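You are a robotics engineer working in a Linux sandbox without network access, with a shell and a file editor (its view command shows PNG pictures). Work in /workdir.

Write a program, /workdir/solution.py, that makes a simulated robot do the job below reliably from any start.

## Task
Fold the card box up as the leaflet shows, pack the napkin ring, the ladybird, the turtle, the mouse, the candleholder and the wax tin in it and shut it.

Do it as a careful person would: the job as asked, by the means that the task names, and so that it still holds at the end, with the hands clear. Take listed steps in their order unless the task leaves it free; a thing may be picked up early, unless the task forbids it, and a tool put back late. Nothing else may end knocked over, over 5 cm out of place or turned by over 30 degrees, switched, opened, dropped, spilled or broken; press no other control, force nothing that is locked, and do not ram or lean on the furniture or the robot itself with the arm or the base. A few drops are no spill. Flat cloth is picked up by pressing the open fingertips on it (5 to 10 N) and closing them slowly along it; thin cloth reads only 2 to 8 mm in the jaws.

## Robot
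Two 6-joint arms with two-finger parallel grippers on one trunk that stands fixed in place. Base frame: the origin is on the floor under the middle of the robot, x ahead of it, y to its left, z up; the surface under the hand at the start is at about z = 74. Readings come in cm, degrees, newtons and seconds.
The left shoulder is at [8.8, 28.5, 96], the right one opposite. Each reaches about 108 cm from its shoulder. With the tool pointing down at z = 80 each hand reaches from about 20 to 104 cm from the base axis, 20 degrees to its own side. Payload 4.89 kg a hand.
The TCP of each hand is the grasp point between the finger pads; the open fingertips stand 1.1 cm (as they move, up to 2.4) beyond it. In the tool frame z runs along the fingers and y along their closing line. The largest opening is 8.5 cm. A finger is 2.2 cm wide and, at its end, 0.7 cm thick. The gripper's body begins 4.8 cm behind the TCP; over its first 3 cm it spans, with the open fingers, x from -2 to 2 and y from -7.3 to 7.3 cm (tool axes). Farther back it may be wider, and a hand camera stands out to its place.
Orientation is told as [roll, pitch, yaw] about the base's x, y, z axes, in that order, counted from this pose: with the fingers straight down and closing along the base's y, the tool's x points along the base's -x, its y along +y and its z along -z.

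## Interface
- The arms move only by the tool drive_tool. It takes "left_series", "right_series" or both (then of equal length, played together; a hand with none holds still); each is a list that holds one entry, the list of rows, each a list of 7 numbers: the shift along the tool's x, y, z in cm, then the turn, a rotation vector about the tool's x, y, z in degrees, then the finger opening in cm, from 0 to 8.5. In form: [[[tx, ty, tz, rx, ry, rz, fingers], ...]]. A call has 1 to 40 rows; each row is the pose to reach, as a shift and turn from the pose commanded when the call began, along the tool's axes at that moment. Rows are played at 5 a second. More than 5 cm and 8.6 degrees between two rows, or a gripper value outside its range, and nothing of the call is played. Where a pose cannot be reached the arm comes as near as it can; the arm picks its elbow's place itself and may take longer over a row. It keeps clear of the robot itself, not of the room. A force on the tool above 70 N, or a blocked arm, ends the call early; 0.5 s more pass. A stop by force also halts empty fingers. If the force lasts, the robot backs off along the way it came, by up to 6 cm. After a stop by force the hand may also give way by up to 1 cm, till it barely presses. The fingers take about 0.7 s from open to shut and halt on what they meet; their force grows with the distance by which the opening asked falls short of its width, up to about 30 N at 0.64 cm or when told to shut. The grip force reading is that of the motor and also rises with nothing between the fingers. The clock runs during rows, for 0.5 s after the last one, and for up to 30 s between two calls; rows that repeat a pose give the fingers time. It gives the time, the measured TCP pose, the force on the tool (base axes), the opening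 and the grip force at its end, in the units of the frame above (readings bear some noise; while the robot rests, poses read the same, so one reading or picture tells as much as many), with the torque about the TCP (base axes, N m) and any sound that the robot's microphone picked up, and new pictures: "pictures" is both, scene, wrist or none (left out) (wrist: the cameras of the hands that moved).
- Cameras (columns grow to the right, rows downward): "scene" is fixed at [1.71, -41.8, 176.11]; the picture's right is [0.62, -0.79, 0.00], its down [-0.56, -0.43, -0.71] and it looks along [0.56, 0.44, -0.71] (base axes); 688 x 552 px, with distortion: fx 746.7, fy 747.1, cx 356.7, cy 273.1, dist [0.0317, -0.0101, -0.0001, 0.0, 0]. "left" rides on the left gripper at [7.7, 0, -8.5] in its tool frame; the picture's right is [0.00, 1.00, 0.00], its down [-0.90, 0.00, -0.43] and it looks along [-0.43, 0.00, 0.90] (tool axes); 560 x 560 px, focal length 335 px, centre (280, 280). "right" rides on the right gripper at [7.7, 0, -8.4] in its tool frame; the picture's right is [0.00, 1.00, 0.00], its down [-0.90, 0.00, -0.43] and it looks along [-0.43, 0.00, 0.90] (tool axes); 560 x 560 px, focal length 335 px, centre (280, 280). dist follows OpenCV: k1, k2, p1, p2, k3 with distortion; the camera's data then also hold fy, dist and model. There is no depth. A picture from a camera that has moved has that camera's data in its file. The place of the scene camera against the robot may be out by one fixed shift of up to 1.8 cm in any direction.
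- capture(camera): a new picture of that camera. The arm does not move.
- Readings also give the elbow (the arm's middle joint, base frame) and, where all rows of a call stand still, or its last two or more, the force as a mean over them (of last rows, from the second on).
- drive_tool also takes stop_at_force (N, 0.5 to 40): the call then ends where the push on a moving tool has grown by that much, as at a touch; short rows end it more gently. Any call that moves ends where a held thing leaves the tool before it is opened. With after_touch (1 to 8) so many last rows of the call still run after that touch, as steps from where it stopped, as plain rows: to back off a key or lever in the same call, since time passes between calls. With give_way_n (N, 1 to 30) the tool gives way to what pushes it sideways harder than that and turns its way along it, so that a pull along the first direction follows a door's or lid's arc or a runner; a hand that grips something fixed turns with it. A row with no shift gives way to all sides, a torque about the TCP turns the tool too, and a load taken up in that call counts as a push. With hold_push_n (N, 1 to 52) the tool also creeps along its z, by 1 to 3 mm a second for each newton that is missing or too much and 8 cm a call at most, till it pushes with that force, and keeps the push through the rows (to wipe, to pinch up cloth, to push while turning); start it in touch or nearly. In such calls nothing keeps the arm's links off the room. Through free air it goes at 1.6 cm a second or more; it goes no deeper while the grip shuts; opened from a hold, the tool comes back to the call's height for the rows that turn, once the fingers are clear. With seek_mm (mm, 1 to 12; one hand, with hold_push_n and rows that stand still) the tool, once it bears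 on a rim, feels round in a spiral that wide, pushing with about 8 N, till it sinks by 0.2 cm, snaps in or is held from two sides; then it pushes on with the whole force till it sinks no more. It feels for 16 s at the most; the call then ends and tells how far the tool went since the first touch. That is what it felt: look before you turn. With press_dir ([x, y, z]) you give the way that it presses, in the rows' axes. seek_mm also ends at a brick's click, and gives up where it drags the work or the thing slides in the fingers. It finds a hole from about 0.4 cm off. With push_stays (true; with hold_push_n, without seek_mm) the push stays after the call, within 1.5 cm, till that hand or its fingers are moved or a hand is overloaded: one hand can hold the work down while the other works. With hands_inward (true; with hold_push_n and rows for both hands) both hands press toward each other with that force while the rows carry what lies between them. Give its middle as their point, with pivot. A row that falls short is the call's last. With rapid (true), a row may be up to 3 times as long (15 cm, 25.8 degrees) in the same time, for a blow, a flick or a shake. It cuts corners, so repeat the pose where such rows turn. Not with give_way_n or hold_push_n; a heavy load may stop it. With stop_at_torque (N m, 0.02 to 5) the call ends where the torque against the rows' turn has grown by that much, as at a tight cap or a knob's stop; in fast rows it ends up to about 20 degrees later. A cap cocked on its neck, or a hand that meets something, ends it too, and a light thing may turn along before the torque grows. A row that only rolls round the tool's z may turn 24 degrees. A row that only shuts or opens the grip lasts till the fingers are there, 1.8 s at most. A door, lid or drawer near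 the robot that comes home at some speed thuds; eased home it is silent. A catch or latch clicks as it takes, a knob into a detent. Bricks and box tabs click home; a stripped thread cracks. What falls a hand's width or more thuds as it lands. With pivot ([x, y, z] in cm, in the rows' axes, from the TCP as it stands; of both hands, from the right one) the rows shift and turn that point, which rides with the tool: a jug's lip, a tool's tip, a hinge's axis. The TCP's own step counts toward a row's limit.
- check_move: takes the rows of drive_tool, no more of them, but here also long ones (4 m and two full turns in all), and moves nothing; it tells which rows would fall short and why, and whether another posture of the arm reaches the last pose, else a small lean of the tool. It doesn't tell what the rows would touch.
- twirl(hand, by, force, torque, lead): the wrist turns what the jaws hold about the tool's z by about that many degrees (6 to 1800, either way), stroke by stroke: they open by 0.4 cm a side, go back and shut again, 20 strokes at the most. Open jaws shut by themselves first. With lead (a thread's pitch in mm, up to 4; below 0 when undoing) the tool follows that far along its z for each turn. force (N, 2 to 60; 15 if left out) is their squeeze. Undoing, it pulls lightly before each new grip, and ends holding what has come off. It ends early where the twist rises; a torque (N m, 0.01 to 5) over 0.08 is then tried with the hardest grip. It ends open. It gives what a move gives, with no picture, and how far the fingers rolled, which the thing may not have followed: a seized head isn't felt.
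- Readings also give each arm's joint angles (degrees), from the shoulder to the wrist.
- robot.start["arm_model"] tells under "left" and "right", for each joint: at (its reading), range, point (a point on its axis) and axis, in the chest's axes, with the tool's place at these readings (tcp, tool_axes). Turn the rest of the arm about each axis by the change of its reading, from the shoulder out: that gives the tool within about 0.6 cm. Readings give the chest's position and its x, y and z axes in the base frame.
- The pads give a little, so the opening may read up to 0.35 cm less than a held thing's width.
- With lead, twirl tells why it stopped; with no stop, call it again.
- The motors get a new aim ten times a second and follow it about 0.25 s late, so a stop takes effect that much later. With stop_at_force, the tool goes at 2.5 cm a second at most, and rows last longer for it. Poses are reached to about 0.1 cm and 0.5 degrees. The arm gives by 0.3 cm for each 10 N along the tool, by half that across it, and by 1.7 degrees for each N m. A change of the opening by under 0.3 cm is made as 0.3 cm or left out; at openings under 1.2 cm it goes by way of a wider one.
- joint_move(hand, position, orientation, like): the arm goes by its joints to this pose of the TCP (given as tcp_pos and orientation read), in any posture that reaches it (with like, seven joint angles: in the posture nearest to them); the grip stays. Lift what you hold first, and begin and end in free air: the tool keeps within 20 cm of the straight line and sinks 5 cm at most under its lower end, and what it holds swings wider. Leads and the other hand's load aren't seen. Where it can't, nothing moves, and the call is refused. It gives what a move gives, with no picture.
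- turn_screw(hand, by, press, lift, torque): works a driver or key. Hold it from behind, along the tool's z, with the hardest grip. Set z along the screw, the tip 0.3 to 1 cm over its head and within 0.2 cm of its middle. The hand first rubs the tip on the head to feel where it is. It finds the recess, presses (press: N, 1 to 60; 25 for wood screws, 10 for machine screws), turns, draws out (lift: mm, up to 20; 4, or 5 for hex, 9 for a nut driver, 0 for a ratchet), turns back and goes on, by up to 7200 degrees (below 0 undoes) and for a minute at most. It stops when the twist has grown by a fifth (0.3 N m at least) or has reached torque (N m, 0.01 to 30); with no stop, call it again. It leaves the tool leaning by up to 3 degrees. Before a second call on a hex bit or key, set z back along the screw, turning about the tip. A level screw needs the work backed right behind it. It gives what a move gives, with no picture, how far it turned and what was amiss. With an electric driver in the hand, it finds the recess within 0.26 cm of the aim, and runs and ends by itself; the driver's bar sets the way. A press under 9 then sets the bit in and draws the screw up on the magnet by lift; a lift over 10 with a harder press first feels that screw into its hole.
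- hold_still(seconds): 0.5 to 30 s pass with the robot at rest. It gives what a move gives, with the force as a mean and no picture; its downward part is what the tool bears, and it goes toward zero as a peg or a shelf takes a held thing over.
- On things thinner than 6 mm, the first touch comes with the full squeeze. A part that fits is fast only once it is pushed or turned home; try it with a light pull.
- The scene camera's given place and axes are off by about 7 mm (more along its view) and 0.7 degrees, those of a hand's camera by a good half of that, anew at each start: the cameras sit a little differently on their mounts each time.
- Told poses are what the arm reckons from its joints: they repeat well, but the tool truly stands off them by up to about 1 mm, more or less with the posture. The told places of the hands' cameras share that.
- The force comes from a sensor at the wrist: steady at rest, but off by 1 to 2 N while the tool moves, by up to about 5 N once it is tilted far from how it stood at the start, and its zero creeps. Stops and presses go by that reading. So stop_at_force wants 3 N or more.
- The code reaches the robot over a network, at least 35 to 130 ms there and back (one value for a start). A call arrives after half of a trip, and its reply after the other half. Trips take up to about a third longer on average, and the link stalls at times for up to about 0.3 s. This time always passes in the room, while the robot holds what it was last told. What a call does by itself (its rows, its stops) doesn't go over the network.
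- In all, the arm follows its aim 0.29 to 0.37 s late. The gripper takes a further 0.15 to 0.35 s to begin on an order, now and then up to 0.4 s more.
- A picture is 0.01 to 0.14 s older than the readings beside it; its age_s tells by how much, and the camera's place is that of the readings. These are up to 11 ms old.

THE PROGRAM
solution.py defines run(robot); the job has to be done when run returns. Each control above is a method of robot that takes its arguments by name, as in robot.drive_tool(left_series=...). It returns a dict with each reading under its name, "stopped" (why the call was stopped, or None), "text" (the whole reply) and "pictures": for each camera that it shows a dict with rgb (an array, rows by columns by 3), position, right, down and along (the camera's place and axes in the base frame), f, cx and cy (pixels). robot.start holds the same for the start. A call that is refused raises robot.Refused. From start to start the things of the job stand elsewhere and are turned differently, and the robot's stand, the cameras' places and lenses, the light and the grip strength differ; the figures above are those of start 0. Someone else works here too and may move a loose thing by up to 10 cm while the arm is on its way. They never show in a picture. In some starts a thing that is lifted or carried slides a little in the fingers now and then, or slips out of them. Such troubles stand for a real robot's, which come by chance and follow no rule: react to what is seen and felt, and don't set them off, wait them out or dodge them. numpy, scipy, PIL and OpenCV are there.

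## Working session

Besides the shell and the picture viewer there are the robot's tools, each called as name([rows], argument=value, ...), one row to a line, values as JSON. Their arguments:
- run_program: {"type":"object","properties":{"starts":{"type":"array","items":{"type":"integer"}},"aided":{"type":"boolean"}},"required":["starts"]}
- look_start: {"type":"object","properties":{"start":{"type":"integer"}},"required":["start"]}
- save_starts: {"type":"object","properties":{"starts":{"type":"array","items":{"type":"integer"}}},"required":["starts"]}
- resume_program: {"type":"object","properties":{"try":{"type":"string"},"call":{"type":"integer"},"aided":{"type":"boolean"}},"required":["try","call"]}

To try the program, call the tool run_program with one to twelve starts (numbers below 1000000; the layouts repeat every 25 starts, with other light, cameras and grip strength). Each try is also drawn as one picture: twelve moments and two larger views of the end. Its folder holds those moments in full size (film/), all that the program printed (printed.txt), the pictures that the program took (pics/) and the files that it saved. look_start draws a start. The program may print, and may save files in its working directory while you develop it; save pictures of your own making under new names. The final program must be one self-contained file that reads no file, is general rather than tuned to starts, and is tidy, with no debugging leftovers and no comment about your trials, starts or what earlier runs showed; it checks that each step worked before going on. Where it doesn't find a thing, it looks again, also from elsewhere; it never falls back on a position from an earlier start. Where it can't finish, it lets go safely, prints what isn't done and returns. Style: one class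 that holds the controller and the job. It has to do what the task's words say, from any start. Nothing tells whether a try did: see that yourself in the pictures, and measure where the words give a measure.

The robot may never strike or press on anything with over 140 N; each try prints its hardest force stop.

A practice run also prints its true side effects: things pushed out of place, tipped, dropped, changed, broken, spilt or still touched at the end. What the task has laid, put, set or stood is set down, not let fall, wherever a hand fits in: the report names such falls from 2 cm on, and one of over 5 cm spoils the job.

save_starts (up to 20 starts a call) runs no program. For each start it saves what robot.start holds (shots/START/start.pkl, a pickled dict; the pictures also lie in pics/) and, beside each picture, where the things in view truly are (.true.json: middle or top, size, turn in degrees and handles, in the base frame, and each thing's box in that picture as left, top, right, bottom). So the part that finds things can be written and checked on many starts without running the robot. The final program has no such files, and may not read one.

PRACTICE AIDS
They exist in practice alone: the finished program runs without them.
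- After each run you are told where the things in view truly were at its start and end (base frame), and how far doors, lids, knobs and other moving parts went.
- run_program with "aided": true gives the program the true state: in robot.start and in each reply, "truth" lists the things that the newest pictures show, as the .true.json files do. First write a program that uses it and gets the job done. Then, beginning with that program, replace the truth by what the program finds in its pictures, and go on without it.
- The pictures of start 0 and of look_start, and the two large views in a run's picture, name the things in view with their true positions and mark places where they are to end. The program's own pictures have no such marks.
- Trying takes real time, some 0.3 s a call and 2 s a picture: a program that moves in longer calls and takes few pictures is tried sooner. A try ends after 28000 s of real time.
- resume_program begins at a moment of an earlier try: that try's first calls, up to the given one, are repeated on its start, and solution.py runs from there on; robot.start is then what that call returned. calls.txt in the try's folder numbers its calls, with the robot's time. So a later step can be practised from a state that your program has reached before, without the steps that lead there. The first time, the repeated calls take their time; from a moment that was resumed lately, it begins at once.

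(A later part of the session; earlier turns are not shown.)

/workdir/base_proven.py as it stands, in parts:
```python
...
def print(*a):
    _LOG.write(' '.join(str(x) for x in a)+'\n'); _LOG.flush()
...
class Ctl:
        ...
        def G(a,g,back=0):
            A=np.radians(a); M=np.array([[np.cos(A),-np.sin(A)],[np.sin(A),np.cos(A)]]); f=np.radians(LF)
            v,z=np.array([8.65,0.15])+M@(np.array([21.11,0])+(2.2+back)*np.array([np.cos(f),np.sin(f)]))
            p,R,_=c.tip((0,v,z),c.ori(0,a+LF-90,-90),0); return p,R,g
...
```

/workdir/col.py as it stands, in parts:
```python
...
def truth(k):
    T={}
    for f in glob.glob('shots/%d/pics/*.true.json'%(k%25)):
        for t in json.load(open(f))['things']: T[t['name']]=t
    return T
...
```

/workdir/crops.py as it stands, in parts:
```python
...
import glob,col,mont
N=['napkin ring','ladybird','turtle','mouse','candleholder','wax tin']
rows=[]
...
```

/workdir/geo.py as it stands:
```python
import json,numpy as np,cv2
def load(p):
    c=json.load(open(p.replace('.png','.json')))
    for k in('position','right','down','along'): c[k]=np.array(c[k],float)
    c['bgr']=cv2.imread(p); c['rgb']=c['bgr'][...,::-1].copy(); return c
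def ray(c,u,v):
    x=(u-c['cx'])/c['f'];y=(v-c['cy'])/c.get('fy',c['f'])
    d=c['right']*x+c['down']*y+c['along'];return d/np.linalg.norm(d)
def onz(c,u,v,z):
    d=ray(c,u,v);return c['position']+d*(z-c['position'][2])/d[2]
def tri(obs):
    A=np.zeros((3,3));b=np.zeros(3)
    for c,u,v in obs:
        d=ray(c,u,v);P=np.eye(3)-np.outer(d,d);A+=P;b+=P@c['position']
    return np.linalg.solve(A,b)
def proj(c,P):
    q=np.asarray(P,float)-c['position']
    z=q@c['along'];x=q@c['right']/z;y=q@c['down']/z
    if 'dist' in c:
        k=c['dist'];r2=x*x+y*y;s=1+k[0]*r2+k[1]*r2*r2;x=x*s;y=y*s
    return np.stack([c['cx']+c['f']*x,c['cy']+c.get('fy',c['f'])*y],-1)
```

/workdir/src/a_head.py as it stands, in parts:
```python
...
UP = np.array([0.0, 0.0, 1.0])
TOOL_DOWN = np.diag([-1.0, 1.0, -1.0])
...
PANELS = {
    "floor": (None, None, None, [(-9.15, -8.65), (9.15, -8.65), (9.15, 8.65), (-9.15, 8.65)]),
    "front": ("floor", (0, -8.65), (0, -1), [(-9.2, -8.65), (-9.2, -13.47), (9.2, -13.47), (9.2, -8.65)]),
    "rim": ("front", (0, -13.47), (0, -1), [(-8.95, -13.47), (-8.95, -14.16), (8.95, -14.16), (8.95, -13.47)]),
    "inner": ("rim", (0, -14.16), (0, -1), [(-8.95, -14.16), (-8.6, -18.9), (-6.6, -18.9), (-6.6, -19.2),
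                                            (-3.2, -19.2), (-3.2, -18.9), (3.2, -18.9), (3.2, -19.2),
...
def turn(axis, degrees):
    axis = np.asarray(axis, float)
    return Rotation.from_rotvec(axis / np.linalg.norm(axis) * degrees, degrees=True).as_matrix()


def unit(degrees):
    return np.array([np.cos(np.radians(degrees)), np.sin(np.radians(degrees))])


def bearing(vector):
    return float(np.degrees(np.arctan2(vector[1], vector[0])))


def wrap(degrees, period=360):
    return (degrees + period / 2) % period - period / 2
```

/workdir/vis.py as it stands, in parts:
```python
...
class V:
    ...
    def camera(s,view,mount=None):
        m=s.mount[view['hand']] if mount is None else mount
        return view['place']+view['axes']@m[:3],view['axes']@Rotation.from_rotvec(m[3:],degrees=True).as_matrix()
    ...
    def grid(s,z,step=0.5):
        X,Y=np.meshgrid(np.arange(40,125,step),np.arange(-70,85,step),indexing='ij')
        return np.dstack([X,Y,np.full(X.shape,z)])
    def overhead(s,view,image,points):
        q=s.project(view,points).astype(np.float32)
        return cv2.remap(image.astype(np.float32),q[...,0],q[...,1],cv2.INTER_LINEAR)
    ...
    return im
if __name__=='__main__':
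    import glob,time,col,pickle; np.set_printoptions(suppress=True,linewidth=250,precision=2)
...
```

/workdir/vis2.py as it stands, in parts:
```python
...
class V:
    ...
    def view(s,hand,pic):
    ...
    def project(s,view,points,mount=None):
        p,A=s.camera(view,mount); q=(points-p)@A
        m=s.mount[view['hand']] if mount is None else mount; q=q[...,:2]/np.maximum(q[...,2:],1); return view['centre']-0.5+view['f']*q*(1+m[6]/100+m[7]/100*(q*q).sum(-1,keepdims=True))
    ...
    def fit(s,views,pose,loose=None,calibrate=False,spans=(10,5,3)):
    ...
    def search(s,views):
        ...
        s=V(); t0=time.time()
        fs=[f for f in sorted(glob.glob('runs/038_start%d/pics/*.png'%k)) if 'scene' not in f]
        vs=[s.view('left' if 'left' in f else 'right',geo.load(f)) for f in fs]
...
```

View /workdir/v/b.png

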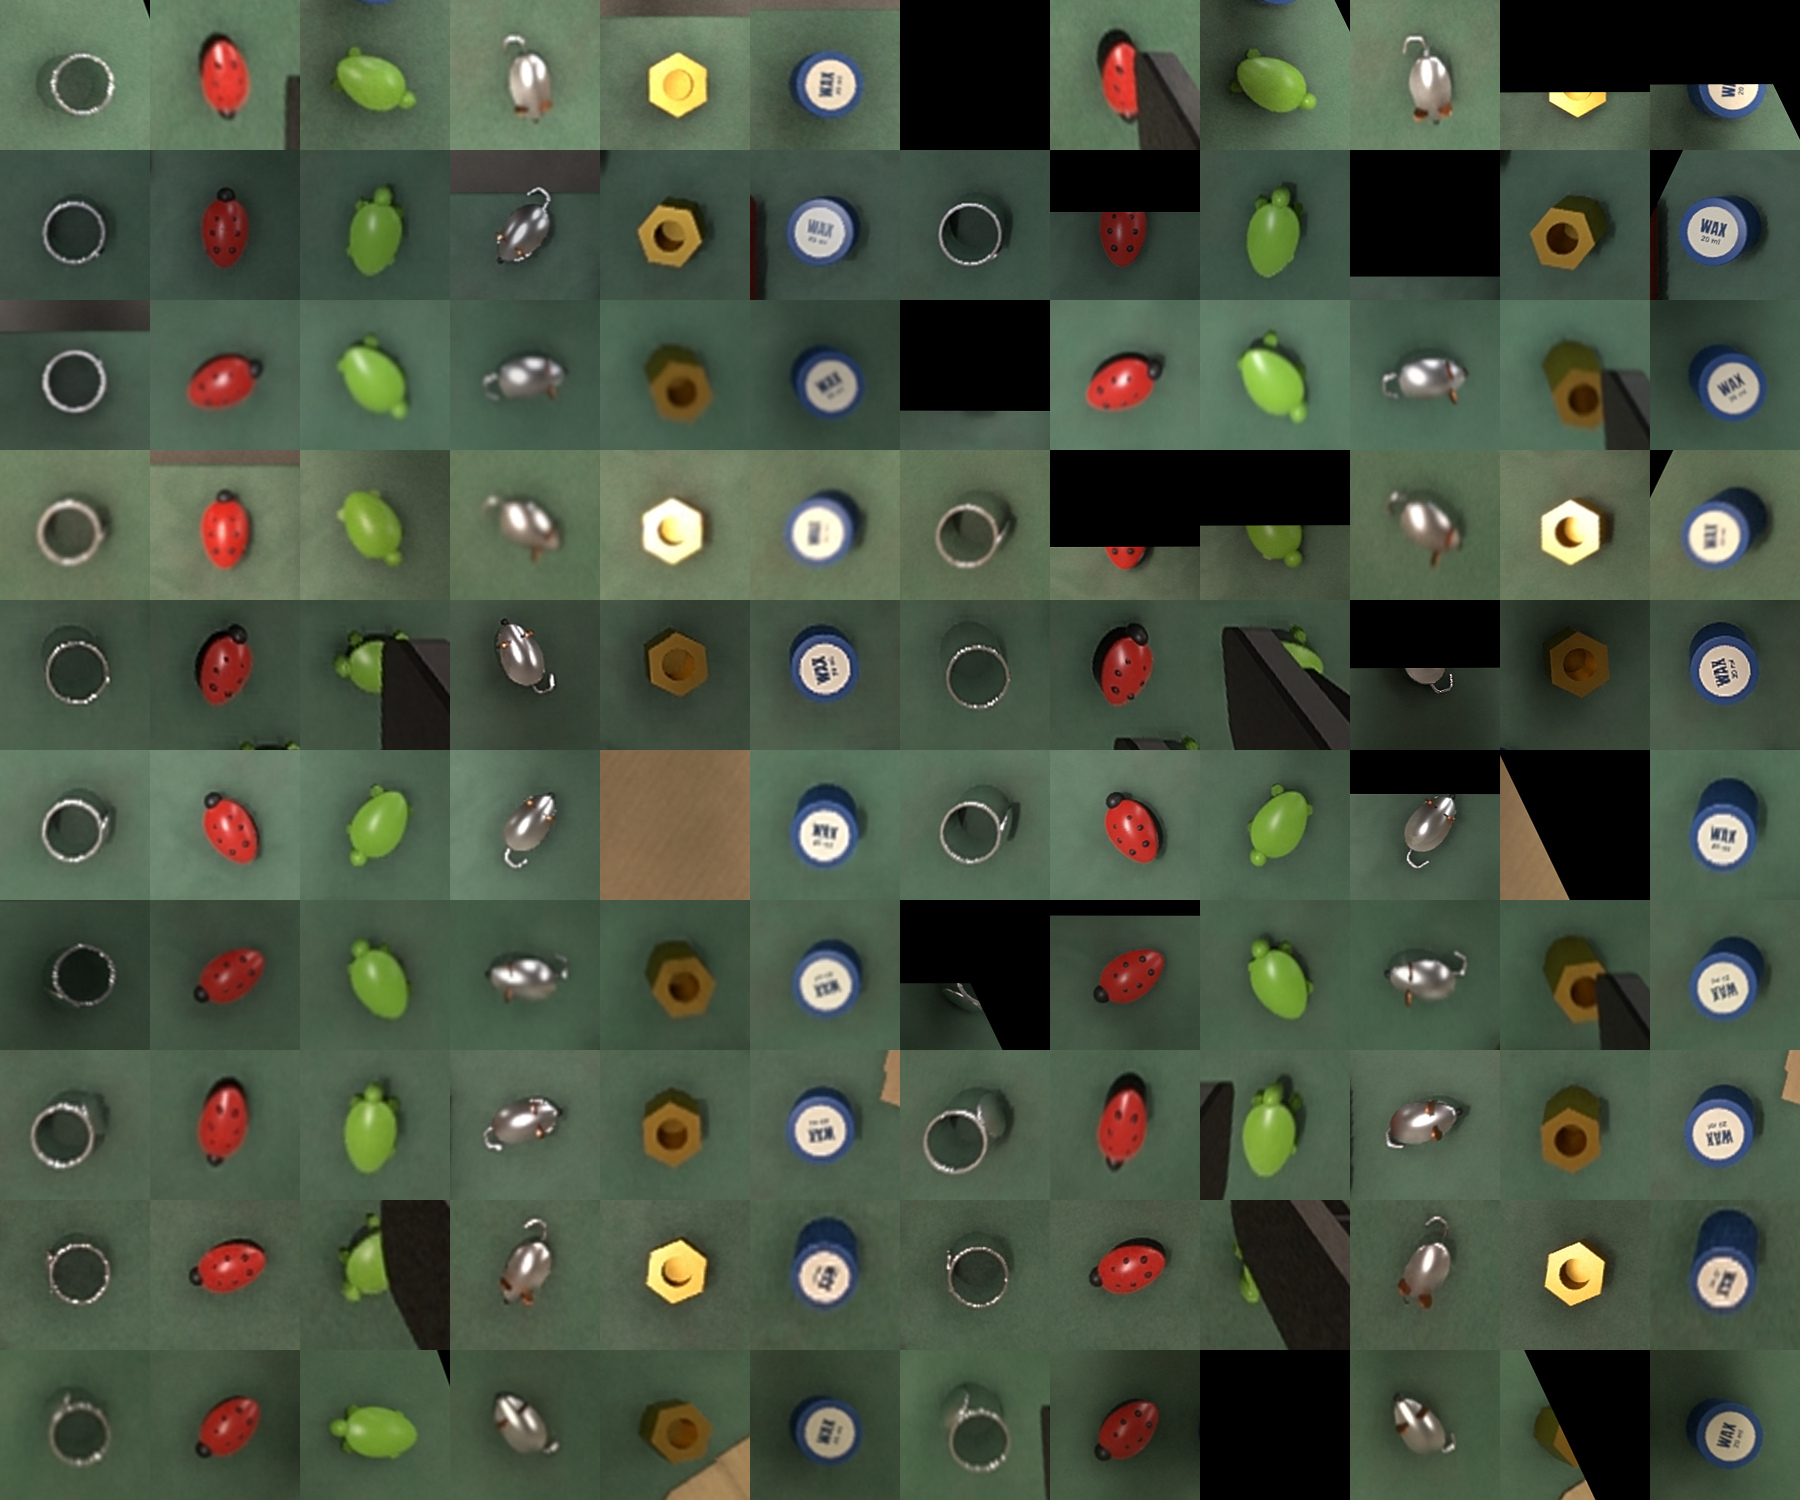

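```bash
cd /workdir && rm vis2.py && cat > stats.py <<'E'
from vis import *
import glob,col
N=['napkin ring','ladybird','turtle','mouse','candleholder','wax tin']
C=[(255,255,255),(0,0,255),(0,255,0),(255,0,255),(0,200,255),(255,100,0)]
im=np.zeros((1000,1500,3),np.uint8); S=200
def px(h): return (int(450+h[0]*S),int(350-h[1]*S))
D={n:[] for n in N}
for k in (0,1,2,4,5,6,9,11,12,16,20,22):
    T=col.truth(k); s=V()
    fs=[f for f in sorted(glob.glob('runs/038_start%d/pics/*.png'%k)) if 'scene' not in f]
    vs=[s.view('left' if 'left' in f else 'right',geo.load(f)) for f in fs]
    sc,p=s.search(vs[:4]); s.fit(vs,p,calibrate=0.02,spans=(14,8,4,3))
    for v in vs:
        tb=np.median(v['rgb'][v['table']][:,1])
        for n,c in zip(N,C):
            if n not in T: continue
            t=T[n]; A=np.random.rand(40)*6.283; r={'napkin ring':1.95+0*A,'wax tin':1.9+0*A,'candleholder':1.4+0*A}.get(n,np.sqrt(np.random.rand(40))*1.1)
            z={'napkin ring':76,'wax tin':75.8,'candleholder':76}.get(n,75.3)
            P=np.stack([t['centre'][0]+r*np.cos(A),t['centre'][1]+r*np.sin(A),z+0*A],1); q=np.round(s.project(v,P)).astype(int)
            if q.min()<0 or q[:,0].max()>559 or q[:,1].max()>325: continue
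            for x,y in q: cv2.circle(im,px(v['hue'][y,x]),1,c,-1); D[n].append((*v['hue'][y,x],v['rgb'][y,x,1]/tb))
for a in np.arange(-2,5,0.5):
    cv2.putText(im,'%.1f'%a,px((a,1.6)),0,0.5,(200,200,200)); cv2.putText(im,'%.1f'%a,px((-2.2,a-1.5)),0,0.5,(200,200,200)) if 0 else None
for b in np.arange(-3,1.6,0.5): cv2.putText(im,'%.1f'%b,px((-1.5,b)),0,0.5,(200,200,200))
cv2.circle(im,px((0,0)),26,(128,128,128)); cv2.circle(im,px((0.47,-0.12)),28,(128,128,128))
cv2.imwrite('v/a.png',im[:900,100:1100])
np.set_printoptions(suppress=True,precision=2,linewidth=200)
for n in N: print(n,*np.percentile(D[n],[5,25,50,75,95],axis=0).T)
E
python3 stats.py
```

```text
napkin ring [0.09 0.16 0.19 0.22 0.24] [0.05 0.09 0.13 0.16 0.2 ] [0.69 0.95 1.18 1.45 2.05]
ladybird [0.8  1.23 1.43 1.53 1.61] [-0.    0.03  0.07  0.12  0.18] [0.35 0.44 0.49 0.61 1.29]
turtle [-0.09 -0.07 -0.06 -0.03  0.04] [-0.9  -0.86 -0.8  -0.64 -0.34] [1.2  1.43 1.62 1.75 1.99]
mouse [0.2  0.25 0.28 0.3  0.32] [0.08 0.12 0.15 0.19 0.22] [0.85 1.01 1.19 1.58 2.49]
candleholder [0.15 0.44 0.5  0.54 0.56] [-0.86 -0.77 -0.69 -0.58  0.09] [0.78 0.89 1.24 2.02 2.41]
wax tin [-0.13 -0.03  0.04  0.11  0.18] [0.34 0.43 0.49 0.56 0.66] [0.61 0.76 0.88 1.03 1.44]
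```

View /workdir/v/a.png

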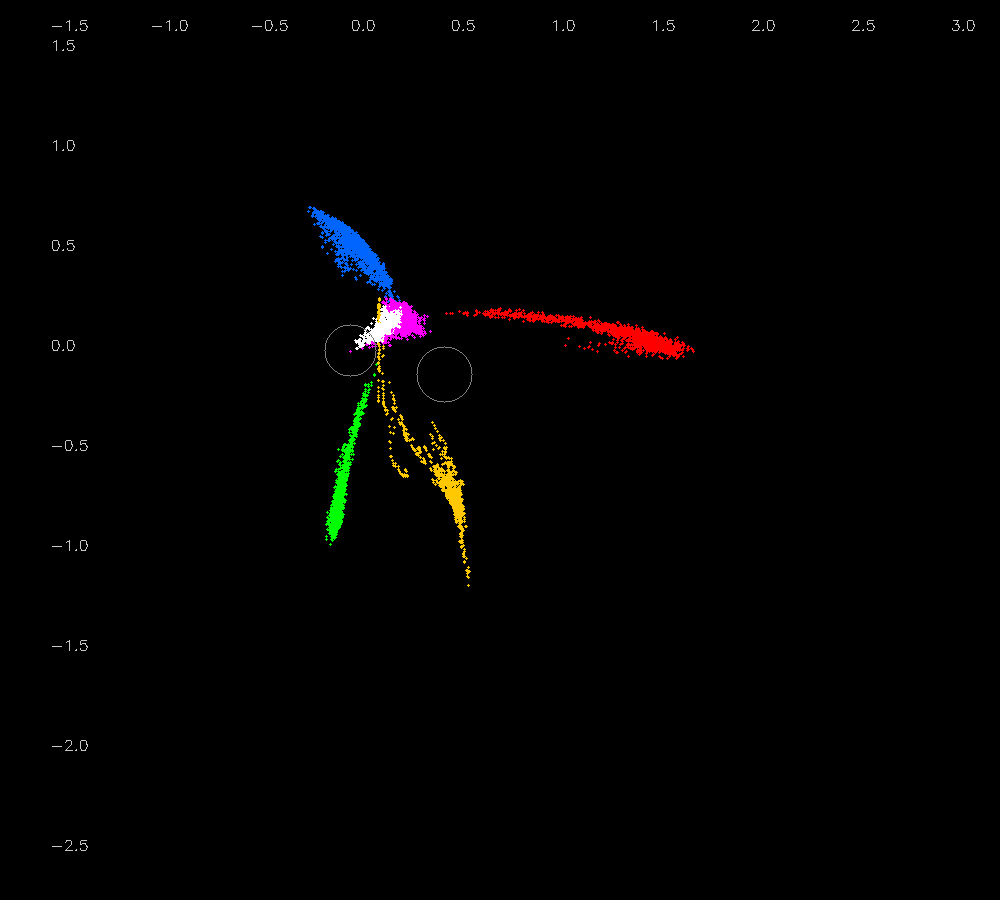

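```bash
cd /workdir
cat > items.py <<'E'
from vis import *
# name: colour, half length, half width, corners (0 round), hole, height of the outline
THINGS = {
    "mouse": ("silver", 2.25, 1.45, 0, 0, 1.0),
    "turtle": ("lime", 2.5, 1.6, 0, 0, 0.9),
    "wax tin": ("blue", 2.2, 2.2, 0, 1.5, 1.5),
    "ladybird": ("red", 2.3, 1.5, 0, 0, 0.9),
    "napkin ring": ("silver", 2.15, 2.15, 0, 1.7, 2.0),
    "candleholder": ("brass", 2.1, 2.1, 6, 0, 1.0),
}
class I(V):
    def colours(s,view):
        a,b=view['hue'].transpose(2,0,1); glare=view['rgb'][...,:2].min(2)>240
        return dict(red=(a>0.7)&(b>-0.25),lime=(b<-0.25)&(a<0.12),brass=((b<-0.34)&(a>0.14))|glare,blue=(b>0.27)&(a<0.22),
                    silver=(abs(a-0.24)<0.15)&(abs(b-0.16)<0.12))
    def find(s,name,view,near=None,reach=4):
        colour,L,W,corners,hole,z=THINGS[name]
        if near is None: step=0.25; G=s.grid(s.table+z,step)
        else:
            step=0.08; r=np.arange(-reach-3.6,reach+3.6,step); X,Y=np.meshgrid(near[0]+r,near[1]+r,indexing='ij'); G=np.dstack([X,Y,np.full(X.shape,s.table+z)])
        own=s.overhead(view,s.colours(view)[colour]&view['valid'],G)
        other=1-s.overhead(view,view['table']|view['card'],G)
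        n=int(3.6/step); X,Y=np.mgrid[-n:n+1,-n:n+1]*step; best=(-9,)
        for yaw in ([0] if L==W and not corners else np.arange(0,360/(corners or 2),15 if near is None else 3)):
            c,sn=unit(yaw); x,y=X*c+Y*sn,Y*c-X*sn
            rho=np.hypot(x/L,y/W)
            if corners: rho=rho*np.cos(np.radians(wrap(np.degrees(np.arctan2(y,x))-90,60)))/np.cos(np.pi/6)
            body=np.clip((1-rho)*W/step+0.5,0,1)*np.clip((rho*W-hole)/step+0.5,0,1) if hole else np.clip((1-rho)*W/step+0.5,0,1)
            rim=((rho>1)&(rho<1+1.0/W))*1.0; far=((rho>1+0.4/W)&(rho<1+0.9/W))*1.0
            m=lambda im,t:cv2.matchTemplate(im,(t/t.sum()).astype(np.float32),cv2.TM_CCORR)
            sc=m(own,body)-0.5*m(own,rim)-0.7*m(other,far)
            if name=='napkin ring': sc=sc-m(own,(rho<0.6)*1.0)
            i=np.unravel_index(sc.argmax(),sc.shape)
            if sc[i]>best[0]: best=(sc[i],G[i[0]+n,i[1]+n,:2],yaw,sc)
        return best
if __name__=='__main__':
    import glob,col,time,collections; np.set_printoptions(suppress=True,precision=2,linewidth=200)
    D=collections.defaultdict(list); FP=collections.defaultdict(list)
    for k in (0,1,2,4,5,6,9,11,12,16,20,22):
        T=col.truth(k); s=I()
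        fs=[f for f in sorted(glob.glob('runs/038_start%d/pics/*.png'%k)) if 'scene' not in f]
        vs=[s.view('left' if 'left' in f else 'right',geo.load(f)) for f in fs]
        sc,p=s.search(vs[:4]); s.fit(vs,p,calibrate=0.02,spans=(14,8,4,3)); t0=time.time()
        for n in THINGS:
            if n not in T: continue
            t=T[n]; o=''
            for v,f in zip(vs,fs):
                if '003' in f or '004' in f: continue
                sc,p,yaw,_=s.find(n,v); e=np.linalg.norm(p-t['centre'][:2])
                if e>2: FP[n].append((round(float(sc),2),k,f[-13:-4],*p)); continue
                o+=' %.2f'%sc
                sc,p,yaw,_=s.find(n,v,p,1.5); c=turn(UP,t['yaw'])[:2,:2].T@(p-t['centre'][:2]); cp=s.camera(v)[0]
                D[n].append((np.degrees(np.arctan2(np.linalg.norm(cp[:2]-p),cp[2]-75)),sc,*c,wrap(yaw-t['yaw'],60 if 'cand' in n else 180)))
            if not o or max(map(float,o.split()))<0.65: print(k,n,o)
    for n in THINGS:
        d=np.array(D[n]); a=d[(d[:,0]<28)&(d[:,1]>0.5)]; b=d[(d[:,0]>=28)&(d[:,1]>0.5)]
        print(n,len(a),np.median(a,0),a.std(0),len(b),np.median(b,0),b.std(0),'\n   FP',[(x[0],x[1],x[2],int(x[3]),int(x[4])) for x in sorted(FP[n])[::-1][:4]])
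E
time python3 items.py
```

```text
1 wax tin  0.35 0.64 0.56 0.50 0.54
1 candleholder  0.62 0.63 0.62 0.63
2 candleholder  0.55 0.57
4 wax tin  0.50 0.47 0.22 0.48
4 candleholder  0.30 0.45 0.53 0.60 0.55
5 turtle  0.63 0.62
6 wax tin  0.42
9 wax tin  0.52 0.46 0.47
9 candleholder  0.21 0.54 0.56
12 wax tin  0.33
16 wax tin  0.09 0.45 0.62 0.59 0.61 0.32 0.58
20 candleholder  0.57
mouse 17 [22.56  0.78 -0.15 -0.18 -1.  ] [7.88 0.06 0.26 0.09 6.82] 31 [35.78  0.81 -0.17 -0.17  2.  ] [ 5.55  0.08  0.38  0.16 14.54] 
   FP [(0.75, 0, '000_right', 74, -59), (0.72, 9, '007_right', 64, 0), (0.7, 0, '008_right', 65, 8), (0.68, 0, '007_right', 66, 8)]
turtle 19 [20.37  0.88 -0.14  0.04  0.  ] [ 7.75  0.08  0.26  0.09 10.23] 25 [34.44  0.78 -0.2  -0.02  0.  ] [ 6.56  0.08  0.32  0.12 15.35] 
   FP [(0.33, 12, '008_right', 101, 0), (0.17, 6, '000_right', 76, -16), (0.17, 2, '010_right', 92, -20), (0.0, 22, '008_right', 74, 9)]
wax tin 19 [22.66  0.67  0.03 -0.   17.  ] [ 8.11  0.07  0.07  0.11 56.3 ] 14 [32.16  0.57  0.02 -0.04 11.  ] [ 3.08  0.05  0.07  0.14 55.02] 
   FP [(0.36, 12, '/002_left', 108, -21), (0.33, 0, '002_right', 76, -48), (0.32, 9, '000_right', 76, -57), (0.32, 5, '000_right', 76, -48)]
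ladybird 22 [19.95  0.94 -0.31  0.01  1.  ] [8.14 0.08 0.13 0.08 3.23] 22 [35.99  0.91 -0.28  0.04  3.  ] [5.42 0.06 0.08 0.09 5.49] 
   FP [(0.51, 4, '010_right', 77, -40), (0.48, 22, '000_right', 71, -38), (0.45, 16, '000_right', 71, -28), (0.44, 20, '000_right', 71, -40)]
napkin ring 12 [23.68  0.91 -0.05  0.08 -9.  ] [ 6.73  0.12  0.05  0.11 49.49] 23 [34.36  0.84 -0.02  0.1  13.  ] [ 6.39  0.12  0.11  0.11 36.69] 
   FP [(0.08, 9, '010_right', 69, -18), (0.08, 6, '008_right', 83, -28), (0.08, 1, '009_right', 66, -18), (0.08, 0, '002_right', 83, -21)]
candleholder 19 [ 20.57   0.79   0.14  -0.03 -26.  ] [ 5.79  0.1   0.14  0.16 25.86] 21 [35.36  0.64  0.08 -0.18 22.  ] [ 5.82  0.04  0.52  0.41 24.69] 
   FP [(0.39, 20, '007_right', 68, -20), (0.36, 9, '000_right', 82, -61), (0.31, 0, '002_right', 81, -51), (0.28, 2, '001_right', 80, -57)]
real	1m33.561s
user	1m45.443s
sys	0m1.221s
```

```bash
cd /workdir
cat > reach.py <<'E'
exec(open('/workdir/src/a_head.py').read())
def ori(yaw=0,lean=0,toward=0): return turn([*unit(toward+90),0],lean)@turn(UP,yaw)@TOOL_DOWN
def stretch(h,tip,R):
    m=np.array([1,-1 if h=='left' else 1,1]); z=R[:,2]*m; w=(np.array(tip)-R[:,2]*(2.42+24.21))*m-[6,-42,96]
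    t=bearing(w)-np.degrees(np.arcsin(13.4/np.hypot(*w[:2]))); n=np.r_[unit(t+90),0]; k=np.cross(z,n); k/=np.linalg.norm(k)
    return np.linalg.norm(w-10*k-13.4*n)
K=[('L far side','left',(15.9,2.5,0),ori(-90)),('R hold side','right',(2,-2,.6),ori(0,35,-90)),('L far back ear','left',(13,11,1),ori()),('L far front ear','left',(13,-11,1),ori()),
('R far front ear','right',(13,-11,1),ori()),('R ffe lean15','right',(13,-11,1),ori(0,15,-150)),('R ffe end lean15','right',(6,-4.5,1),ori(0,15,-150)),('R front','right',(0,-5,5),ori()),('R front hi','right',(0,-8,8),ori()),
('L far wing','left',(14.7,23.5,0),ori(-90)),('R hold wing35','right',(2,19,.6),ori(0,35,-90)),('R hold flap35','right',(0,20,.6),ori(0,35,-90)),('R hold wing40d','right',(2,19,.6),ori(20,40,-110)),('R pack','right',(5,3.6,0.8),ori()),('R pack hi','right',(5,3.6,7),ori()),('R tray drag','right',(0,3,.6),ori(0,35,-90))]
for n,h,p,R in K:
    print('%-17s'%n,' | '.join(' '.join('%.0f'%stretch(h,np.add(p,[x,y,74]),R) for y in (6,10,14,18,22,26)) for x in (70,74,78)))
import col,json,glob
for k in range(25):
    T=col.truth(k); b=T['card box']; print(k,b['centre'][:2],b['yaw'],*['%s(%.0f,%.0f)'%(n[0],*T[n]['centre'][:2]) for n in ('napkin ring','ladybird','turtle','mouse','candleholder','wax tin') if n in T])
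E
python3 reach.py; grep -h "box" runs/032_start3/log.txt | tail -1
```

```text
L far side        76 74 73 72 71 70 | 79 78 77 76 75 74 | 83 82 81 80 79 78
R hold side       62 64 66 68 70 73 | 65 67 69 71 74 76 | 69 71 73 75 77 79
L far back ear    70 69 68 67 67 66 | 74 73 72 71 71 70 | 78 77 76 75 75 74
L far front ear   79 77 75 74 72 71 | 83 81 79 77 76 75 | 86 84 83 81 80 78
R far front ear   75 76 78 80 83 85 | 78 80 82 84 86 88 | 82 84 85 87 89 92
R ffe lean15      68 70 72 74 76 78 | 71 73 75 77 79 82 | 75 77 79 81 83 85
R ffe end lean15  65 67 69 72 74 77 | 68 70 73 75 77 80 | 72 74 76 78 81 83
R front           67 69 71 74 77 79 | 70 72 75 77 80 82 | 73 76 78 80 83 85
R front hi        66 68 70 72 75 78 | 69 71 73 76 78 81 | 72 74 77 79 81 84
L far wing        69 68 68 68 68 68 | 73 72 72 72 72 72 | 77 76 76 76 76 76
R hold wing35     73 76 79 82 84 87 | 77 79 82 84 87 90 | 80 82 85 87 90 93
R hold flap35     72 75 78 81 84 87 | 76 78 81 84 87 90 | 79 81 84 87 89 92
R hold wing40d    70 72 75 78 81 84 | 73 75 78 81 84 87 | 76 78 81 84 87 90
R pack            75 78 80 83 86 89 | 79 81 83 86 89 92 | 82 84 87 89 92 94
R pack hi         76 78 81 84 86 89 | 79 82 84 87 89 92 | 83 85 87 90 92 95
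R tray drag       62 64 67 69 72 74 | 66 68 70 72 75 78 | 69 71 74 76 78 81
0 [83.7, 30.4] 18.0 n(66,8) l(99,-4) t(72,-3) m(89,-19) c(64,-16) w(64,-3)
1 [79.7, 4.7] -25.0 n(80,-23) l(66,-19) t(89,-23) m(62,-26) c(82,-34) w(72,-34)
2 [80.5, 22.3] 0.0 n(62,-17) l(86,-21) t(95,-20) m(88,-7) c(98,-5) w(79,-4)
3 [75.4, 12.0] -6.0 n(68,-29) l(65,-11) t(85,-27) m(86,-12) c(75,-22) w(74,-13)
4 [78.3, 2.2] 27.0 n(85,-29) l(64,-27) t(65,-19) m(98,-22) c(73,-27) w(86,-40)
5 [80.0, 23.5] -12.0 n(93,-10) l(90,-2) t(97,1) m(65,-8) c(76,-9) w(84,-14)
6 [76.0, 8.3] -33.0 n(86,-30) l(73,-29) t(79,-17) m(67,-19) w(97,-24)
7 [80.9, 9.5] -1.0 n(73,-15) l(64,-9) t(97,-21) m(96,-10) c(85,-22) w(69,-29)
8 [76.4, 15.9] 13.0 n(65,-32) l(79,-12) t(83,-20) m(89,-10) c(66,-19) w(93,-23)
9 [81.4, 22.5] 49.0 n(64,0) l(69,-18) t(85,-20) m(89,-10) c(96,-4) w(87,-29)
10 [81.3, 6.1] 14.0 n(64,-29) l(84,-35) t(94,-24) m(80,-22) c(68,-20) w(76,-34)
11 [79.3, 1.1] -15.0 n(91,-37) l(102,-22) t(100,-31) m(78,-34) c(93,-21) w(84,-23)
12 [80.4, 9.1] -1.0 n(84,-16) l(83,-25) t(103,-1) m(92,-23) c(74,-24) w(110,-24)
13 [79.5, 12.1] 6.0 n(82,-25) l(71,-16) t(86,-19) m(100,-25) c(87,-13) w(95,-16)
14 [79.3, 12.4] -6.0 n(81,-16) l(78,-25) t(88,-34) m(99,-28) c(67,-10) w(88,-13)
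15 [79.8, 25.3] 13.0 n(67,-11) l(91,-7) t(96,5) m(82,-3) c(85,-19) w(70,-1)
16 [84.3, 24.1] 34.0 n(97,-9) l(74,-12) t(67,10) m(85,-9) c(75,6) w(74,-4)
17 [78.7, 22.2] 28.0 n(100,-24) l(83,-13) t(90,-1) m(70,-10) c(97,-6) w(81,-7)
18 [78.0, 4.9] -18.0 n(70,-18) l(72,-30) t(96,-4) m(94,-14) c(79,-23) w(87,-28)
19 [80.5, 17.2] -4.0 n(68,-24) l(64,2) t(81,-17) m(102,-18) c(70,-14) w(66,-5)
20 [74.0, 5.6] 22.0 n(96,-23) l(79,-26) t(65,-42) m(83,-18) c(100,-31) w(68,-20)
21 [79.5, 23.3] -7.0 n(86,-1) l(70,-2) t(60,-25) m(81,-12) c(88,-25) w(68,-10)
22 [83.1, 11.3] 4.0 n(65,-3) l(89,-24) t(68,-23) m(78,-20) c(79,-12) w(67,-17)
23 [80.8, 12.1] -2.0 n(80,-15) l(64,-21) t(97,-28) m(67,-10) c(85,-30) w(78,-22)
24 [80.1, 13.8] 8.0 n(103,-27) l(94,-14) t(86,-25) m(83,-16) c(72,-14) w(73,-26)
end      t=217 r[-0.1  -3.95 20.04] F[ 0.1 -0.6 -0.1] g8.47/0 FW=90 IW=97 LFE=90 LS=90 RS=90 WT=82 box [75.2, 11.4] -5.0 
```

```bash
cd /workdir
ls runs/032_start3 | head; ls *.py; for r in 031 032 033 036 037; do echo == $r; f=$(ls runs/${r}_start3/*.py 2>/dev/null | head -1); [ -n "$f" ] && sed -n '/^def run/,$p' $f; done
```

```text
calls.txt
data.pkl
film
film.png
log.txt
pics
printed.txt
solution.py
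base.py
base_proven.py
col.py
crops.py
fitc.py
geo.py
items.py
kin.py
mont.py
reach.py
solution.py
stats.py
vis.py
== 031
def run(robot):
    c=Ctl(robot); c.frame(); c.show=['left']; c.grip={'left':0,'right':4}
    Rr=c.ori(90,35,-90)
    c.up('right',3); c.press('right',(-2,-2),Rr,4,33,(-5,0)); c.frame()
    c.lift('left',(9.15,2.5),(1,0),4.8,-90); c.frame()
    c.crease('left',(9.15,2.5),(1,0),4.8,-90,165)
    c.up('right',3); c.press('right',(0,-5),Rr,4,15,(0,0)); c.frame()
    c.ear('left',1,1,160,c.ori(0),3,z=1.0)
    c.ear('left',-1,1,160,c.ori(0),3,z=1.0)
    c.go('left',c.tip((0,14,12),c.ori(0),4))
    c.up('right',8); c.go('right',c.tip((0,-16,12),c.ori(0)))
    c.press('left',(0,5),c.ori(-90,20,90),2,33,(0,-5)); c.frame(); c.show=['right']; c.mute=['back']
    c.ear('right',-1,-1,155,c.ori(0),3,z=1.0)
    c.ear('right',1,-1,155,c.ori(0),3,z=1.0)
    c.lift('right',(0,-13.7),(0,-1),5.2,0,55,14); c.frame()
    c.front3('right'); c.roll('right')
    c.go('right',c.tip((-4,-14,16),c.ori(0),8.5),pics='wrist'); c.rep('end')
== 032
def run(robot):
    c=Ctl(robot); c.frame(); c.show=['right']; c.grip={'left':2,'right':1.8}
    h='right'; R=c.ori(0)
    for g,z in ((1.3,1.5),(0.9,1.3)):
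        p,_,_=c.tip((0,-8.3,z),R,1.2); r=c.go(h,*[(p,R,g)]*4); c.rep('shut'); print([k for k in r.keys()]); print([l[:150] for l in r['text'].split('\n') if not l.startswith(('left','right','chest','truth'))])
    c.go(h,*[(p,R,3)]*3); c.rep('open')
    c.go(h,c.tip((0,-8.3,7),R,3),c.tip((0,-8.3,7),R,0),c.tip((0,-8.2,6),R,0)); c.rep('up')
    for z in (5.2,4.9,4.6,4.3):
        r=c.go(h,c.tip((0,-8.2,z),R,0),step=0.3); c.rep('press'); print([l[:150] for l in r['text'].split('\n') if not l.startswith(('left','right','chest','truth'))])
    c.wait(2)
    c.go(h,c.tip((0,-8.2,8),R,0)); c.rep('up')
    c.up('left',10); c.go('left',c.tip((0,36,12),c.ori(0)))
    c.go(h,c.tip((0,-4,20),R,8.5),pics='both'); c.rep('end')
== 033
def run(robot):
    c=Ctl(robot); c.frame(); c.show=['left']; c.grip={'left':0,'right':8.5}; c.mute=['ear','side','front','inner','top']
    Rr=c.ori(0,35,-90)
    c.go('left',c.tip((-14,30,12),c.ori(-90)))
    c.go('right',c.tip((2,19,10),Rr))
    c.press('right',(2,19),Rr,0,33,(5,0),z=0.6); c.frame(); c.show=H; c.rep('hold'); c.show=['left']
    c.lift('left',(-8.7,23.5),(-1,0),4.05,-90); c.frame()
    c.crease('left',(-8.7,23.5),(-1,0),4.05,-90,160)
    c.up('right',3); c.press('right',(-2,19),Rr,0,33,(-5,0),z=0.6); c.frame()
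    c.lift('left',(8.7,23.5),(1,0),4.05,-90); c.frame()
    c.crease('left',(8.7,23.5),(1,0),4.05,-90,160)
    c.go('left',c.tip((0,35,9),c.ori(0)))
    c.up('right',3); c.press('right',(0,20),Rr,0,33,(0,-5),z=0.6); c.frame()
    c.lift('left',(0,29.76),(0,1),4.05,0); c.frame()
    c.crease('left',(0,29.76),(0,1),4.05,0,174)
    c.up('right',10); c.go('right',c.tip((0,-8.3,10),Rr))
    c.go('left',c.tip((0,22,20),c.ori(0),8.5),pics='both'); c.rep('end')
== 036
def run(robot):
    c=Ctl(robot); c.frame(); c.show=H; c.grip={'left':0,'right':0}; c.mute=['side','front','inner','top']
    R=c.ori(0); Rr=c.ori(0,35,-90)
    c.go('left',c.tip((0,30.2,2.4),R),step=0.4); c.wait(3); c.rep('top')
    c.go('left',c.tip((0,33.5,2.4),R),c.tip((0,35,9),R)); c.rep('rel')
    c.up('right',10); c.go('right',c.tip((0,-8.3,10),Rr)); c.frame()
    c.lid(); c.tuck()
== 037
def run(robot):
    c=Ctl(robot); c.frame(); c.show=H; c.grip={'left':3,'right':0}; c.mute=['side','front','inner','top']
    c.keep('right',0)
    c.shut()
```

```bash
cd /workdir && cut -c1-170 runs/031_start3/log.txt | awk 'NR%2==1' | head -60
```

```text
push 0   t=48 l[14.48  2.51  0.09] F[16.4  1.7  7.3] g0.00/32 LFE=-30 LS=89 box [75.4, 12.0] -6.0 
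l16 13 5 t=53 l[14.22  2.56  1.35] F[14.2  1.3 -1.3] g0.00/32 LFE=-30 LS=89 RS=16 box [75.4, 12.0] -6.0 
l37 13 5 t=57 l[13.4   2.59  2.85] F[13.8  1.6  3.9] g0.00/33 LFE=-30 LS=89 RS=36 box [75.3, 12.0] -6.0 
rel      t=61 l[16.18  2.55  2.06] F[-0.  -0.5  0.1] g0.00/32 LFE=-30 LS=89 RS=19 box [75.3, 12.0] -6.0 
c60      t=66 l[12.93  2.5   2.59] F[ 8.  -0.4  4. ] g0.00/32 LFE=-30 LS=89 RS=60 box [75.3, 12.0] -6.0 
c130     t=71 l[7.21 2.48 3.21] F[3.1 0.1 0.3] g0.00/32 LFE=-30 LS=89 RS=132 box [75.3, 12.0] -6.0 
dwell    t=78 l[6.04 2.5  1.69] F[ 3.4 -0.7  8.3] g0.00/32 LFE=-30 LS=89 RBE=-69 RFE=-69 RS=158 box [75.3, 12.0] -6.0 
top      t=96 l[6.64 5.67 1.  ] F[-0.5  0.6  0.5] g0.00/32 LFE=-30 LS=89 RBE=166 RFE=-36 RS=88 box [74.9, 11.8] -4.0 
top      t=109 l[-6.62  5.66  1.02] F[ 0.9 -0.4  1. ] g0.00/32 LBE=152 LFE=-29 LS=88 RFE=-36 RS=88 box [75.1, 11.8] -5.0 
top      t=134 r[-6.41 -5.84  1.02] F[ 0.4 -1.   0.2] g0.00/36 LFE=154 LS=85 RS=88 box [75.1, 11.8] -5.0 
SHORT right [-0.5  -0.05  7.04]  cm and 0.0 degrees)
chest position: [-0.07, -0.01, 96.0]
top      t=146 r[ 6.4  -5.92  0.93] F[-0.3 -0.   0.6] g0.00/36 LS=85 RFE=152 RS=88 box [75.1, 11.8] -5.0 
push 1   t=154 r[  0.   -19.15  -0.01] F[ -0.8 -12.7   4.5] g0.00/36 LS=85 RFE=86 RS=88 box [75.2, 11.9] -5.0 
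l16 10 1 t=158 r[ -0.02 -18.75   1.54] F[  0.4 -10.3   1.4] g0.00/36 FW=3 IW=6 LS=85 RFE=86 RS=88 WT=6 box [75.2, 12.0] -5.0 
l37 12 5 t=162 r[ -0.02 -18.02   2.92] F[ -0.4 -12.8   3.6] g0.00/36 FW=2 IW=15 LS=85 RFE=86 RS=88 WT=16 box [75.2, 12.1] -5.0 
rel      t=166 r[  0.09 -21.25   1.94] F[0.1 0.3 0.3] g0.00/36 IW=2 LS=85 RFE=86 RS=88 WT=14 box [75.2, 12.1] -5.0 
up       t=175 r[  0.03 -13.79   6.49] F[ 0.1 -2.9  1.7] g0.00/36 FW=32 IW=14 LFE=88 RFE=86 RS=88 WT=50 box [75.2, 12.1] -5.0 
up       t=178 r[ -0.   -10.1    7.83] F[-0.9 -2.   0.8] g1.43/0 FW=67 IW=11 LFE=88 RFE=87 RS=88 WT=47 box [75.2, 12.1] -5.0 
up       t=181 r[ 0.02 -8.25  7.02] F[-1.  -1.4  3.7] g4.59/0 FW=90 IW=10 LFE=93 RFE=90 RS=88 WT=49 box [75.2, 12.1] -5.0 
roll10   t=185 r[-0.04 -6.7   4.08] F[ 1.8 -0.9  3.6] g5.20/0 FW=90 IW=12 LFE=94 RFE=90 RS=89 WT=89 box [75.2, 12.1] -5.0 
roll40   t=188 r[-0.06 -6.89  2.37] F[ 0.8 -0.3  8.2] g4.25/4 FW=90 IW=39 LFE=92 RFE=90 RS=90 WT=98 box [75.2, 12.1] -5.0 
roll62   t=192 r[-0.05 -7.45  1.26] F[0.2 0.4 2.2] g2.79/3 FW=90 IW=55 LFE=90 RFE=90 RS=90 WT=98 box [75.2, 12.0] -5.0 
shut     t=195 r[ 0.02 -8.23  1.29] F[-0.1  3.5  0.4] g2.24/19 FW=89 IW=68 LFE=90 RFE=90 RS=90 WT=92 box [75.2, 11.6] -5.0 
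shut     t=199 r[ 0.01 -8.46  1.48] F[ 1.3 -2.8 -1.4] g0.92/25 FW=90 IW=109 LFE=90 RFE=90 RS=90 WT=71 box [75.3, 11.9] -5.0 
up       t=202 r[ 0.01 -8.34  7.97] F[-0.3  0.2 -0.2] g3.03/0 FW=90 IW=100 LFE=90 RFE=90 RS=90 WT=79 box [75.3, 11.9] -5.0 
```

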